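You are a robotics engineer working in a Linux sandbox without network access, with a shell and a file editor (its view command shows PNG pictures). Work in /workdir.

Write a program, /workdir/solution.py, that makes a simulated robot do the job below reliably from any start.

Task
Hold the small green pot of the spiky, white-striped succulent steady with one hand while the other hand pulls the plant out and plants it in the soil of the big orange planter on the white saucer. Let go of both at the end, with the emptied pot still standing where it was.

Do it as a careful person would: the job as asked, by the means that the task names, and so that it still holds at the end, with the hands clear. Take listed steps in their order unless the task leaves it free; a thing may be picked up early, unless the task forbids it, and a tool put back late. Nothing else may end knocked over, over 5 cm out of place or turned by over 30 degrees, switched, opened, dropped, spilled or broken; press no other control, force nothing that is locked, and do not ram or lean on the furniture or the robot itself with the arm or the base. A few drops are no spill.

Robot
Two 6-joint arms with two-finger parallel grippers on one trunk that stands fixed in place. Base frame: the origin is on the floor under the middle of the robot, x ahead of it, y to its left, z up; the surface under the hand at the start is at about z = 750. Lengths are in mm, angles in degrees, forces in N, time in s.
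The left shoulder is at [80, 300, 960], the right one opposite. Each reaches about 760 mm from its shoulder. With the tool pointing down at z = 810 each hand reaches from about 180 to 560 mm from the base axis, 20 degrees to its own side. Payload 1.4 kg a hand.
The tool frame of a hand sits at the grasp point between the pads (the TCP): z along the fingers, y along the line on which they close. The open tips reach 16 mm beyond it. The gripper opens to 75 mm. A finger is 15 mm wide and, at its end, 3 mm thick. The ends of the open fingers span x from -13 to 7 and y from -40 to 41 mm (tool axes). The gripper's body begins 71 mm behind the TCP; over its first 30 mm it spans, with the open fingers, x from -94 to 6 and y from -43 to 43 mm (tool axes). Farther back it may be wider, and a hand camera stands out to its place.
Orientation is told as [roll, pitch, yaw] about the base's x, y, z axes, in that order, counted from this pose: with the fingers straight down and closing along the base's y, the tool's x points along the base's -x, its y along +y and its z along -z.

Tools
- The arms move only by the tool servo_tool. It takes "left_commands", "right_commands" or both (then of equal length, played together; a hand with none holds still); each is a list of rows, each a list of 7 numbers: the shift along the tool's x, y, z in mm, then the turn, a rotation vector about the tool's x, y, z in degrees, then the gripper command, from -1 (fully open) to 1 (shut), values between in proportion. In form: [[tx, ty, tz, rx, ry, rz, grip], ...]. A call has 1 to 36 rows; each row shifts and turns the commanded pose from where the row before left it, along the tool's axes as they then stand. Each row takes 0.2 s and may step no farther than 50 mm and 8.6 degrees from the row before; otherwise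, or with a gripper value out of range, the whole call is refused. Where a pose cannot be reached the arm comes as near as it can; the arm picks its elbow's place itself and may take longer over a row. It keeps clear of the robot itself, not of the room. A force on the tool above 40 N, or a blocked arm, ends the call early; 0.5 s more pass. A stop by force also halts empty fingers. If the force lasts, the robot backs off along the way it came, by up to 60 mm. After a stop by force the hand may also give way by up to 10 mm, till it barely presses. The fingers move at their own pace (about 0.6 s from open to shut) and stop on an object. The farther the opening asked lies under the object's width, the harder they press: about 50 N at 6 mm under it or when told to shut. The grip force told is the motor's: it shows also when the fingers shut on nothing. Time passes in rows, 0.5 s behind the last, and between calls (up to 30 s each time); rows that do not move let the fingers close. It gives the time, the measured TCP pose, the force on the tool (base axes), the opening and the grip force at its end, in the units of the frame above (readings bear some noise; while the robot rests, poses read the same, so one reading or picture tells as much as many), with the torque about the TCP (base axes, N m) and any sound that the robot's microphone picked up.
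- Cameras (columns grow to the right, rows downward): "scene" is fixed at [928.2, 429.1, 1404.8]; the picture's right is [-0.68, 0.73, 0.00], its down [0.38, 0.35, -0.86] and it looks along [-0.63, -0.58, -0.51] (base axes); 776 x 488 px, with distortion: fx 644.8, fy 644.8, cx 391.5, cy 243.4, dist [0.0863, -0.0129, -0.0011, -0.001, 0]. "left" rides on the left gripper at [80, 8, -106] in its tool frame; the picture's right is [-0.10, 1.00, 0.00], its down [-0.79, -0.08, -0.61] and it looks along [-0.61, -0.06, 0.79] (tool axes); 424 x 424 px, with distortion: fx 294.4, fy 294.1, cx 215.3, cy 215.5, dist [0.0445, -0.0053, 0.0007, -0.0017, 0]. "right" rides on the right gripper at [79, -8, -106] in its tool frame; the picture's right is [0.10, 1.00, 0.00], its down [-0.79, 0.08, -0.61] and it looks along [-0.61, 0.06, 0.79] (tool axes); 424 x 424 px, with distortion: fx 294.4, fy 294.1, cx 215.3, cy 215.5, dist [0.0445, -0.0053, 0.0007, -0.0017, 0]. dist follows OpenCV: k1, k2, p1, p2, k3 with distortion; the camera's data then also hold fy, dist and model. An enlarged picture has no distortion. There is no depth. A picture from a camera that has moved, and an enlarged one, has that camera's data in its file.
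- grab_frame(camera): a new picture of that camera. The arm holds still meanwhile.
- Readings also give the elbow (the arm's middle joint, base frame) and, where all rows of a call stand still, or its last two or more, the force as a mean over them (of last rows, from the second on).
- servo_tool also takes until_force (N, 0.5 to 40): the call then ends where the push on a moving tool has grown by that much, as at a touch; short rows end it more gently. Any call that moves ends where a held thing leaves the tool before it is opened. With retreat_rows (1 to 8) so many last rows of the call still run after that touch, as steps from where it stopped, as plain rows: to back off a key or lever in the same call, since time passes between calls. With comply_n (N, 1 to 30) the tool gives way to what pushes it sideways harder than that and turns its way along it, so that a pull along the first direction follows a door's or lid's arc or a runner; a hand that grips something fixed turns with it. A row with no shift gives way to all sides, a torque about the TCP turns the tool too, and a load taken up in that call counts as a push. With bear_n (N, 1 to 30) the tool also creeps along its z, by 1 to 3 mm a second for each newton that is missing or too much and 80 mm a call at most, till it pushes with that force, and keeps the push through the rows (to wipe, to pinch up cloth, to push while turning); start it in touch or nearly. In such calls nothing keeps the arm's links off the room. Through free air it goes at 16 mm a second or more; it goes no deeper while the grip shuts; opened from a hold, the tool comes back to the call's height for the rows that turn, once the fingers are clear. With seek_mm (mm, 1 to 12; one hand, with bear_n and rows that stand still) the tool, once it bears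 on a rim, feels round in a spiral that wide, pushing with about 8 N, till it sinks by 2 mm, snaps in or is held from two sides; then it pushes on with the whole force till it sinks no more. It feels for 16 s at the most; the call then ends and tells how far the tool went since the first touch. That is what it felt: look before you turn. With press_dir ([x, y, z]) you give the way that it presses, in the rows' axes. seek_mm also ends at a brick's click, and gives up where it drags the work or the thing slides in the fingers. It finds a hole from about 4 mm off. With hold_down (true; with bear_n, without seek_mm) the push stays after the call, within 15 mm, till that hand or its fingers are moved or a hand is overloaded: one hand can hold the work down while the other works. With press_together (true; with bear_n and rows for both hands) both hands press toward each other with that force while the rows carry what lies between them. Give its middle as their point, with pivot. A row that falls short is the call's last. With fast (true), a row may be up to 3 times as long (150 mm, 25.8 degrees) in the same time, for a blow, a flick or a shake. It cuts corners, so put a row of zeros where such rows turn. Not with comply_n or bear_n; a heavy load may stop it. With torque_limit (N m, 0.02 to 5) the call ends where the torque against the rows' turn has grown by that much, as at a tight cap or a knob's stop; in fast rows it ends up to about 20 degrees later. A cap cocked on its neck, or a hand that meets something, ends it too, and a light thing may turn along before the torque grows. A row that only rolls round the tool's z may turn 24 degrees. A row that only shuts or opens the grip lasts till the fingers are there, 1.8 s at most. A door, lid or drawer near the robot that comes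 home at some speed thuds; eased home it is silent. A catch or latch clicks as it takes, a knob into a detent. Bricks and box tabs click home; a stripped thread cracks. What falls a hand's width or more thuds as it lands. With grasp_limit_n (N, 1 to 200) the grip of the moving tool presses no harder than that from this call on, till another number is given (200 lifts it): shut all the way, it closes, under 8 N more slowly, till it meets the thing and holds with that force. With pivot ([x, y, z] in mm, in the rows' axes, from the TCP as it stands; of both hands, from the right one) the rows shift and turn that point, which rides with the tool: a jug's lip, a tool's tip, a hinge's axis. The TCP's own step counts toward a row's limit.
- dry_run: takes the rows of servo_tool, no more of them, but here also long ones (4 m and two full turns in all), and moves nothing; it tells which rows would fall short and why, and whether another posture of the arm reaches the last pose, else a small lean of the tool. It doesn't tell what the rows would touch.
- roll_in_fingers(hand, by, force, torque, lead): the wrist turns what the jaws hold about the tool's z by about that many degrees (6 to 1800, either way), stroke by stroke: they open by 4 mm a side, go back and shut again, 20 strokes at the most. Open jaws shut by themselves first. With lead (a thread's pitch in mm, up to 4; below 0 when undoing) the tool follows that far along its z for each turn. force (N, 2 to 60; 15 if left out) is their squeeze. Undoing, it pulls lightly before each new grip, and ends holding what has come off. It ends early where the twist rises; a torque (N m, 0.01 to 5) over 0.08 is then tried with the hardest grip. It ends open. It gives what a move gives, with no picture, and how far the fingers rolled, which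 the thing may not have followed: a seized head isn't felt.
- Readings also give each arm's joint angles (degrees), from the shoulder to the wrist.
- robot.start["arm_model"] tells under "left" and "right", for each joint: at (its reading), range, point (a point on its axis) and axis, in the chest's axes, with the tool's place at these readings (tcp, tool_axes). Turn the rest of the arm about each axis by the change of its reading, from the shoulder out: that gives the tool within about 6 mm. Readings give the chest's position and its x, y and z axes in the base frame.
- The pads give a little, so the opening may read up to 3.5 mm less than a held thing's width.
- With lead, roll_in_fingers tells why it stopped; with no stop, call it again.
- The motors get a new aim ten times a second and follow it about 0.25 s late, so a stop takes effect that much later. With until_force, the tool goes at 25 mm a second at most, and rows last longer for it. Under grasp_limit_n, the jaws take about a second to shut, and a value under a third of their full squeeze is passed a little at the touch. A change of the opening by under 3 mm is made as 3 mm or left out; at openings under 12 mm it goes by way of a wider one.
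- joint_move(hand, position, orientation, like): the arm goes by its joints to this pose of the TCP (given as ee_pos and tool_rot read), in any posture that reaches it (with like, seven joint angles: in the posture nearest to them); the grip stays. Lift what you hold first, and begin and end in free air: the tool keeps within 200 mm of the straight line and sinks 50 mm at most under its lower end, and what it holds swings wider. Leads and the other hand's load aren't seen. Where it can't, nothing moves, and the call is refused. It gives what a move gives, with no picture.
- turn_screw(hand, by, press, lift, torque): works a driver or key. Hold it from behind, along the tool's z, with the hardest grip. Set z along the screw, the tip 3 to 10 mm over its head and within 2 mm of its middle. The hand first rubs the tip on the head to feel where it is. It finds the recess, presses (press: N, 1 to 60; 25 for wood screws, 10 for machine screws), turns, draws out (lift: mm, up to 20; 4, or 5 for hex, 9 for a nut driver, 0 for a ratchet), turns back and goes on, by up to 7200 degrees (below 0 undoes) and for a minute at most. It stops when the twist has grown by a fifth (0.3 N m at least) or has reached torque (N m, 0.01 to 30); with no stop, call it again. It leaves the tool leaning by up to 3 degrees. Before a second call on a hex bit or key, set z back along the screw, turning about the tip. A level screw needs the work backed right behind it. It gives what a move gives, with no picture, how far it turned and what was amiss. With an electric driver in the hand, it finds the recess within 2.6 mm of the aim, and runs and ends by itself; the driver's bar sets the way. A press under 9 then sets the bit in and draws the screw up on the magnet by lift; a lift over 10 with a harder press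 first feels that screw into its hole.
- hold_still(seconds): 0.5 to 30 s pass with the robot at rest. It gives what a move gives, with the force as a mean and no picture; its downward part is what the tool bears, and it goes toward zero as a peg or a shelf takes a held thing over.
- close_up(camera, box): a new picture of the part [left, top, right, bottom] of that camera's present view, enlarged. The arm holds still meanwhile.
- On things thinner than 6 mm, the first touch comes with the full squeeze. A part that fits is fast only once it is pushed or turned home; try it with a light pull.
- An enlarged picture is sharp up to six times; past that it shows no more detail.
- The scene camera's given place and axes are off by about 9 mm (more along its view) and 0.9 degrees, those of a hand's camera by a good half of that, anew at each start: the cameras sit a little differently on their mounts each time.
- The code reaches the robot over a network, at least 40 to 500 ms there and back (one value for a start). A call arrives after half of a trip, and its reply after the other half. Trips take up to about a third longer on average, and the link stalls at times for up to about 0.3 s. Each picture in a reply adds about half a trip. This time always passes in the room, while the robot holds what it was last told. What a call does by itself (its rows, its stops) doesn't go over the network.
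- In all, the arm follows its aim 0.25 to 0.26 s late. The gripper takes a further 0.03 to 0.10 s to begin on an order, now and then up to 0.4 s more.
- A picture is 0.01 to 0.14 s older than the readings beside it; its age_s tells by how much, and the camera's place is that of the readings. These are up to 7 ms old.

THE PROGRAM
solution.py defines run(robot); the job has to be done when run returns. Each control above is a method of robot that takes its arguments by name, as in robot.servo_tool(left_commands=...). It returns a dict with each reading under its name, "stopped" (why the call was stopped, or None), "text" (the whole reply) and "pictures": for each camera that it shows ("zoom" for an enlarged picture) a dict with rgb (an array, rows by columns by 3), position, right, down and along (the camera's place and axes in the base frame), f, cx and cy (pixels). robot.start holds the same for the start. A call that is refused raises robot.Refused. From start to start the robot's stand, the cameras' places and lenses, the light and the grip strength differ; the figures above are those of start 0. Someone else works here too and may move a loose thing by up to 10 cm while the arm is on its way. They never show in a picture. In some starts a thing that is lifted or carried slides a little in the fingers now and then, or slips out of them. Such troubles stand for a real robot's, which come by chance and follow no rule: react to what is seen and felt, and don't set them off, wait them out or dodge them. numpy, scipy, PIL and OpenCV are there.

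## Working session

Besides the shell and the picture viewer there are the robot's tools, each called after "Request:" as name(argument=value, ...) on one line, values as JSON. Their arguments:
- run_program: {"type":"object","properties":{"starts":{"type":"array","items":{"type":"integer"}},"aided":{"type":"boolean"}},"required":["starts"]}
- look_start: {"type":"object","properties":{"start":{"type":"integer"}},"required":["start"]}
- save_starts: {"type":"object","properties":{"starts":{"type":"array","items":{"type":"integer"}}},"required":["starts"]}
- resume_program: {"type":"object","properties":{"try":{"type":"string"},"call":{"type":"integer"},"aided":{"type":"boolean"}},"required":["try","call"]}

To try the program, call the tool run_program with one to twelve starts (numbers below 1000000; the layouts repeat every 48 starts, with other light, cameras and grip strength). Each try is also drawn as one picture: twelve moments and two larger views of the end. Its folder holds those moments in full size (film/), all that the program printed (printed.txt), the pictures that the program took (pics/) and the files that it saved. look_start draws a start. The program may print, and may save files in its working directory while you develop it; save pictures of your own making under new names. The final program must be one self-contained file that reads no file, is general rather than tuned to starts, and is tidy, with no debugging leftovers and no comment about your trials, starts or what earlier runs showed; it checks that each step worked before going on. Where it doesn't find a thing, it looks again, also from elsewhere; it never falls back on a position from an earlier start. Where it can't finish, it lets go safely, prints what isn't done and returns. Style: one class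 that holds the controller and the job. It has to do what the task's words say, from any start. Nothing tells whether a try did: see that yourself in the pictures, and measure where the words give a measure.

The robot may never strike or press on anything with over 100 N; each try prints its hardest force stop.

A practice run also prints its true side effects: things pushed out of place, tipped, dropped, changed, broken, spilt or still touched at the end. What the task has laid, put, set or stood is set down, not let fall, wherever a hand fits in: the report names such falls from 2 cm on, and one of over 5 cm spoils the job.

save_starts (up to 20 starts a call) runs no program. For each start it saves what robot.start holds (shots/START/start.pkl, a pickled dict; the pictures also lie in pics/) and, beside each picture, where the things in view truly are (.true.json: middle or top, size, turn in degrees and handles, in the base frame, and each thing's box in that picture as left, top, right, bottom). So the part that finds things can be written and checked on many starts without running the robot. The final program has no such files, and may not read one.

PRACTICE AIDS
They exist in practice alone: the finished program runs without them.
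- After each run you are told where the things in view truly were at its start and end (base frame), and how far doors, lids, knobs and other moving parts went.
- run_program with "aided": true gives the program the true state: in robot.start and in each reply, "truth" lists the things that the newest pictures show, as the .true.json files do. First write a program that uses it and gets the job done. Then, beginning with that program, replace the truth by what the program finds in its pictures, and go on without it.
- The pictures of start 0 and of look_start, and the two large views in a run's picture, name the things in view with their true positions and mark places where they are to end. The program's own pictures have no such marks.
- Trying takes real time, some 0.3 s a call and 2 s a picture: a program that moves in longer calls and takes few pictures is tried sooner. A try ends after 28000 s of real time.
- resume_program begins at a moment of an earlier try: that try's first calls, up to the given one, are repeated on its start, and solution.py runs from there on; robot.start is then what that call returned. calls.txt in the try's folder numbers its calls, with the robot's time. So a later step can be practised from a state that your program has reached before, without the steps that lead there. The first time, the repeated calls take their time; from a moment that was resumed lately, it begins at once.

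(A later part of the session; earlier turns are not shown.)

```bash
cd /workdir && sed -n 720,1040p solution.py
```

```text
            self.go("right", *pose(35, 10, pitch), within=6, pace=8)
            raise Trouble("the right hand pushes the pot aside")
        self.shut_on(foot + MIDDLE_OVER_POT * UP, facing, pitch)
        self.pulled = True
        self.pull_out()

    def pull_out(self):
        """Draws the root ball straight up out of the pot, then lifts it past the left hand's camera."""
        start, axes = self.pose("right")
        for _ in range(12):
            at, aside = self.command["right"][0], ahead(self.pot.heading)
            risen = self.pose("right")[0][2] - start[2]
            if self.holds_pot() and risen > POT.height + 4:
                return self.follow("right", [(at + 40 * aside + 25 * UP, self.levelled(axes)),
                                             (at_height(at + 70 * aside, TRAVEL_Z), self.levelled(axes))], 12)
            # A harder pull would make the soft arm fling the plant once it came free.
            if not self.holds_pot() or at[2] - start[2] > risen + 65:
                break
            goal = start + min(risen + 20, POT.height + 14) * UP
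            self.follow("right", [self.corrected("right", goal, axes)], 4)
        self.follow("right", [(start, axes)], 4)
        self.held = None
        raise Trouble("the plant doesn't come out of the pot")

    def check_hold(self):
        """Sees how the plant now sits in the fingers."""
        self.settle("right")
        held = self.held
        at, hand = self.pose("right")[0], self.lean["right"].T @ self.pose("right")[1]
        match, middle, lean = self.find_rosette(at + hand @ held.middle, hand @ held.axes, 25, 36)
        if match < 0.25:
            raise Trouble("the plant sits badly in the fingers")
        held.middle = hand.T @ (middle - at) * [1, 0, 1]
        held.axes = held.axes @ turn([lean - np.clip(lean, -5, 5), 0, 0])

    def in_soil(self, foot, depth):
        """The hand's pose when the root ball reaches so far into the soil of the planter with this foot."""
        up = PLANTER.height - SOIL_UNDER_RIM - depth + MIDDLE_OVER_ROOT
        return self.holding(foot + self.bed.offset + up * UP, turn(self.bed.heading * UP))

    def carry(self):
        """Takes the plant over the planter, and follows that if it has been moved."""
        self.lean["right"] = self.bed.lean
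        for _ in range(3):
            at, axes = self.in_soil(self.bed.foot, 0)
            self.follow("right", [(at_height(at, TRAVEL_Z), self.bed.lean @ self.levelled(axes))], 12)
            shift = self.planter_shift()
            if not shift.any():
                return
            self.plan_bed(self.bed.foot + shift, self.bed.sighted + shift, self.bed.leaves)
        raise Trouble("the planter doesn't stay in its place")

    def plant(self):
        """Works the root ball down into the soil with small twists, till it is buried or near that and stuck."""
        bed, foot, before = self.bed, self.bed.foot, -np.inf
        goal, upright = self.in_soil(foot, 0)
        self.go("right", *self.in_soil(foot, -SOIL_UNDER_RIM - 25), 4, 10)
        self.go("right", *self.in_soil(foot, -8), 3, 10)
        for _ in range(16):
            now = self.pose("right")[0]
            depth = self.in_soil(foot, 0)[0][2] - now[2]
            if PLANT_DEPTH - 14 < depth < before + 2.5:
                return
            before = depth
            if depth < 25:
                with suppress(Trouble):
                    foot, _ = self.measure("right", PLANTER, bed.foot, 0, 0, 0.2, 3, 0.15)
            # Once the soil holds the root ball, a change of place would only tip the plant in the fingers.
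            if depth < 10:
                goal = self.in_soil(foot, 0)[0]
            at, axes = self.corrected("right", at_height(goal, now[2]), bed.lean @ upright)
            low = max(at[2] - np.clip(PLANT_DEPTH - depth, 0, 12), now[2] - 25)
            # An arm that presses down gives way outward too, so its command may lie farther aside.
            aside, most = (at - now) * FLAT, 6 + 0.4 * max(now[2] - low, 0)
            self.follow("right", [
                (at_height(now + aside / max(norm(aside) / most, 1), z), turn(twist * UP) @ axes) for z, twist in zip(
                    np.linspace(at[2], low, 5)[[1, 2, 3, 4, 4]], (TWIST, -TWIST, TWIST, -TWIST, 0))])
            if depth > PLANT_DEPTH - 4:
                return
        raise Trouble("the root ball doesn't go all the way into the soil")

    def release_plant(self):
        self.held = None
        self.relax("right")
        self.jaws("right", OPEN)
        at, axes = self.pose("right")
        self.go("right", at + 25 * UP, self.lean["right"].T @ axes, 3, 5)
        self.follow("right", [(at + 90 * UP - 30 * ahead(self.bed.heading), axes),
                              (at_height(at - 90 * ahead(self.bed.heading), TRAVEL_Z), axes)], 15)

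    # A fallen plant

    def posts(self):
        """What stands round the work as upright cylinders: foot, radius and z of the top. The first two are green."""
        pot, planter, wrist = self.pot.foot_from_right, self.bed.foot, -ahead(self.pot.heading)
        return [(pot, 36, pot[2] + 62), (planter + self.bed.neighbour + 95 * UP, 46, planter[2] + 175),
                (planter, 90, planter[2] + 20), (planter, 80, planter[2] + PLANTER.height),
                (pot + 45 * wrist, 20, pot[2] + 200), (pot + 75 * wrist, 55, pot[2] + 110),
                (pot + 150 * wrist, 60, pot[2] + 220)]

    def clearance(self, poses):
        """How far the right hand stays from the posts in these poses. Its fingertips may bear on the table."""
        points = np.array([at + HAND @ axes.T for at, axes in poses])
        if np.any(points[..., 2] - self.pot.foot_from_right[2] < np.where(HAND[:, 2] > -20, -12, 8)):
            return -np.inf
        return min(np.maximum(np.linalg.norm((points - foot) * FLAT, axis=2) - radius, points[..., 2] - top).min()
                   for foot, radius, top in self.posts())

    def free_places(self, z):
        """Places over the table: before the gap between pot and planter, and past the planter, near the right arm."""
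        return (at_height(0.68 * self.pot.foot + 0.32 * self.bed.foot - 75 * ahead(0), z),
                at_height(self.bed.foot + 230 * ahead(-108), z))

    def find_fallen(self):
        """Looks for the plant on the table from one place after another. Gives its middle and its axes."""
        gap, near = self.free_places(self.pot.foot_from_right[2] + ROSETTE_RADIUS)
        for place in [gap, gap + 120 * ahead(0), near] + [gap + (x, y, 0) for x, y in ((0, 110), (120, -250))]:
            with suppress(Trouble):
                self.survey(place, 140, self.bearing("right", place), 85)
                match, middle, _ = self.find_rosette(place, tipped(0, 90), 200, 180, fallen=True)
                if match > 0.32:
                    return self.size_up(middle)
        raise Trouble("the fallen plant wasn't found")

    def on_leaves(self, middle, axes):
        """Draws a guess of the rosette's middle onto the leaves in the xy plane of these axes.

        Gives that middle and its heading from the neck, where the edges of the leaves meet.
        """
        grid, spot = np.dstack(np.mgrid[-90:91, -90:91]), np.zeros(2)
        image = self.greenness(middle + grid @ axes[:, :2].T, fallen=True)
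        for _ in range(5):
            near = np.linalg.norm(grid - spot, axis=2) < 48
            if image[near].sum() < 400:
                raise Trouble("the fallen plant is out of sight")
            spot = np.average(grid[near], 0, image[near])
        slopes = np.dstack(np.gradient(image))[near]
        from_neck = np.linalg.lstsq(slopes, (slopes * (spot - grid[near])).sum(1), rcond=None)[0]
        return middle + axes[:, :2] @ spot, heading_of(from_neck)

    def size_up(self, middle):
        """Looks down on the plant from two near places side by side. Gives its middle and its axes.

        If the plant stands, its leaves are higher than this guess and seem to shift against the hand's step.
        """
        def pair(angle, distance, turned, step):
            heading = self.bearing("right", middle) + turned
            axes = aim(heading, angle + 17)
            at = middle - distance * aim(heading, angle)[:, 2] - axes @ CAMERA
            return [(at + step * ahead(heading + 90), axes), (at, axes)]

        pairs = [pair(*option) for option in product((45, 36), range(230, 400, 30), (0, -15, 15), (-50, 50))]
        poses = self.choose("right", [poses for poses in pairs if self.clearance(poses) > 15], list)
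        at, axes = poses[0]
        self.follow("right", [(at_height(at, max(at[2], 960)), self.lean["right"] @ axes)])
        eyes, spots = [], []
        for at, axes in poses:
            self.go("right", at, axes, 5, 12)
            spot, heading = self.on_leaves(middle, np.eye(3))
            eyes.append(self.pose("right")[0] + axes @ CAMERA)
            spots.append(spot)
        step, sight = eyes[1] - eyes[0], eyes[1] - spot
        shift = max((spots[0] - spots[1]) @ unit(step), 0)
        if sight[2] * shift / (norm(step) + shift) < 35:
            return spot, tipped(heading, LYING_TILT)
        return spot + sight * (MIDDLE_OVER_ROOT - ROSETTE_RADIUS) / sight[2], tipped(self.bearing("right", spot), 0)

    def approach(self, middle, hand):
        """The poses by which a hand with these axes comes along its fingers to grip the rosette."""
        return [(middle + hand @ [GRIP_UNDER + 2, 0, GRIP_PAST - back], hand) for back in (55, 14, 0)]

    def plan_grip(self, middle, axes):
        """The clearest grip within reach, if possible one that is apt for planting too."""
        def poses(grip):
            planting = self.planting_poses(grip.pitch, self.bed.heading) if grip.apt else []
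            return self.approach(middle, grip.hand)[::-2] + planting

        grips = []
        for spin, pitch, roll in product(range(-30, 31, 15), range(-45, 56, 10), (0, -20, 20, 180, 160, 200)):
            facing = axes @ turn(spin * UP)
            hand, apt = facing @ aim(0, pitch) @ turn(roll * UP), roll == 0 and pitch >= GRIP_PITCHES[0]
            room = self.clearance(self.approach(middle, hand))
            cost = (abs(spin) + abs(wrap(roll, 180))) / 4 + 15 * hand[2, 2] - min(room, 15) - apt * (40 - pitch / 3)
            if room > -4 and hand[2, 2] < -0.4:
                grips.append(SimpleNamespace(facing=facing, pitch=pitch, hand=hand, apt=apt, cost=cost))
        return self.choose("right", sorted(grips, key=lambda grip: grip.cost), poses)

    def pick_up(self, middle, plant_axes):
        """Grips the plant on the table and lifts it. The last stretch isn't corrected, as the table may end it."""
        grip = self.plan_grip(middle, plant_axes)
        before, hand = self.approach(middle, grip.hand)[0]
        inward, askew = -25 * ahead(self.bearing("right", middle)), np.eye(3)
        above = at_height(before + inward, max(before[2] + 40, self.pose("right")[0][2]))
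        self.follow("right", [(above, self.lean["right"] @ hand)], 15)
        self.go("right", before, hand, 3, 10)
        with suppress(Trouble):
            sighted, heading = self.on_leaves(middle, hand)
            middle = middle + hand[:, 1] * np.clip((sighted - middle) @ hand[:, 1], -20, 20)
            askew = turn(hand[:, 2] * np.clip(wrap(heading - heading_of(hand.T @ plant_axes[:, 2])), -22, 22))
        (before, hand), (close, _), (goal, _) = self.approach(middle, askew @ hand)
        self.go("right", before, hand, 2, 10)
        self.go("right", close, hand, 3, 6)
        at, axes = self.command["right"]
        self.follow("right", [(at + goal - close, axes)], 4)
        self.shut_on(middle, askew @ grip.facing, grip.pitch, grip.apt)
        self.leave_table(self.free_places(TRAVEL_Z)[0])

    def leave_table(self, goal):
        """Lifts the right hand and turns it forward on the way to a goal, as it can't point down from high up."""
        (at, axes), bearing = self.command["right"], self.bearing("right", goal)
        self.follow("right", [(at + 40 * UP, axes), (at + 90 * UP - 25 * ahead(bearing), axes),
                              (goal, aim(bearing, 40))], 10)

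    def regrip(self):
        """Lays the plant down and takes it again by a grip that is apt for planting."""
        self.pick_up(*self.size_up(self.put_down(LYING_TILT)))
        if not self.held.apt:
            raise Trouble("the fallen plant gives no grip that is apt for planting")

    def put_down(self, tilt):
        """Sets the plant down near the right arm and across it, and lets go. Gives where its middle came to rest."""
        _, middle = self.free_places(self.pot.foot_from_right[2] + (ROSETTE_RADIUS if tilt else MIDDLE_OVER_ROOT))
        poses = [self.holding(middle, tipped(self.bearing("right", middle) + across, tilt) @ turn(spin * UP))
                 for across in (100, -100, 80, -80, 120, -120, 50, -50, 0) for spin in (0, 25, -25)]
        at, hand = self.choose("right", [pose for pose in poses if self.clearance([pose]) > 20], lambda pose: [pose])
        here, axes = self.command["right"]
        self.follow("right", [(at_height(here, TRAVEL_Z), axes), (at_height(at, TRAVEL_Z), aim(0, 40))], 12)
        self.go("right", at + 70 * UP, hand, 8, 12)
        self.go("right", at + 20 * UP, hand, 3, 10)
        at, axes = self.command["right"]
        self.follow("right", [(at - 32 * UP, axes)], 5)
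        middle, self.held = self.pose("right")[0] + hand @ self.held.middle, None
        self.relax("right")
        self.jaws("right", OPEN)
        self.leave_table(at_height(at, 1000))
        return middle

    # The job

    def transplant(self):
        if not self.held:
            self.take_plant()
        if not self.held.apt:
            self.regrip()
        self.check_hold()
        self.carry()
        self.plant()

    def regroup(self):
        """Brings the right hand back up after a trouble, open unless it still holds the plant."""
        if self.held and self.jaws("right", 0, GRIP_FORCE) < 44:
            self.held = None
        if not self.held:
            self.jaws("right", OPEN)
        at, axes = self.command["right"]
        if at[2] < 900 and axes[2, 2] < -0.75:
            self.leave_table(at_height(at, 1000))
        self.rise("right")

    def check_result(self):
        bed = self.bed
        self.survey(bed.foot, 110, bed.heading, 60)
        foot, _ = self.measure("right", PLANTER, bed.foot, 0, 25, 3)
        middle = foot + bed.offset + (PLANTER.height - SOIL_UNDER_RIM - PLANT_DEPTH + MIDDLE_OVER_ROOT) * UP
        if self.greenness(middle + patch(18, 3, [0])).mean() < 0.25:
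            raise Trouble("the plant isn't seen standing in the planter")
        self.follow("right", [RIGHT_ASIDE])
        if norm(self.locate(POT, "left")[0] - self.pot.sighted) > 40:
            raise Trouble("the pot isn't seen where it stood")
        if norm(self.planter_shift()) > 45:
            raise Trouble("the planter isn't seen where it stood")

    def let_go(self):
        """Frees both hands. A plant that is still held is first set down on the table."""
        with suppress(Trouble, self.robot.Refused):
            self.regroup()
            if self.held:
                self.put_down(0 if self.held.apt else LYING_TILT)
        with suppress(Trouble, self.robot.Refused):
            if self.opening["left"] < OPEN:
                self.release_pot()

    def persist(self, step, *remedies, times=3):
        """Does a step. Where it fails, applies the remedies and tries again."""
        for _ in range(times - 1):
            try:
                return step()
            except Trouble as trouble:
                print(f"Trying again: {trouble}.")
            for remedy in remedies:
                remedy()
        return step()

    def run(self):
        undone = "holding the pot and moving the plant"
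        try:
            for hand in HANDS:
                self.persist(lambda: self.find_fingers(hand), lambda: self.rise(hand))
            self.find_pot()
            self.persist(self.survey_planter)
            self.persist(self.hold_pot, self.release_pot, self.find_pot)
            undone = "moving the plant into the planter"
            self.persist(self.transplant, self.regroup, times=7)
            undone = "letting go and checking the result"
            self.release_plant()
            self.release_pot()
            self.persist(self.check_result, times=2)
            print("The succulent stands in the planter and its empty pot where it was.")
        except (Trouble, self.robot.Refused) as trouble:
            self.let_go()
            print(f"Not done: {undone}, because {trouble}.")


def run(robot):
    Repotter(robot).run()
```

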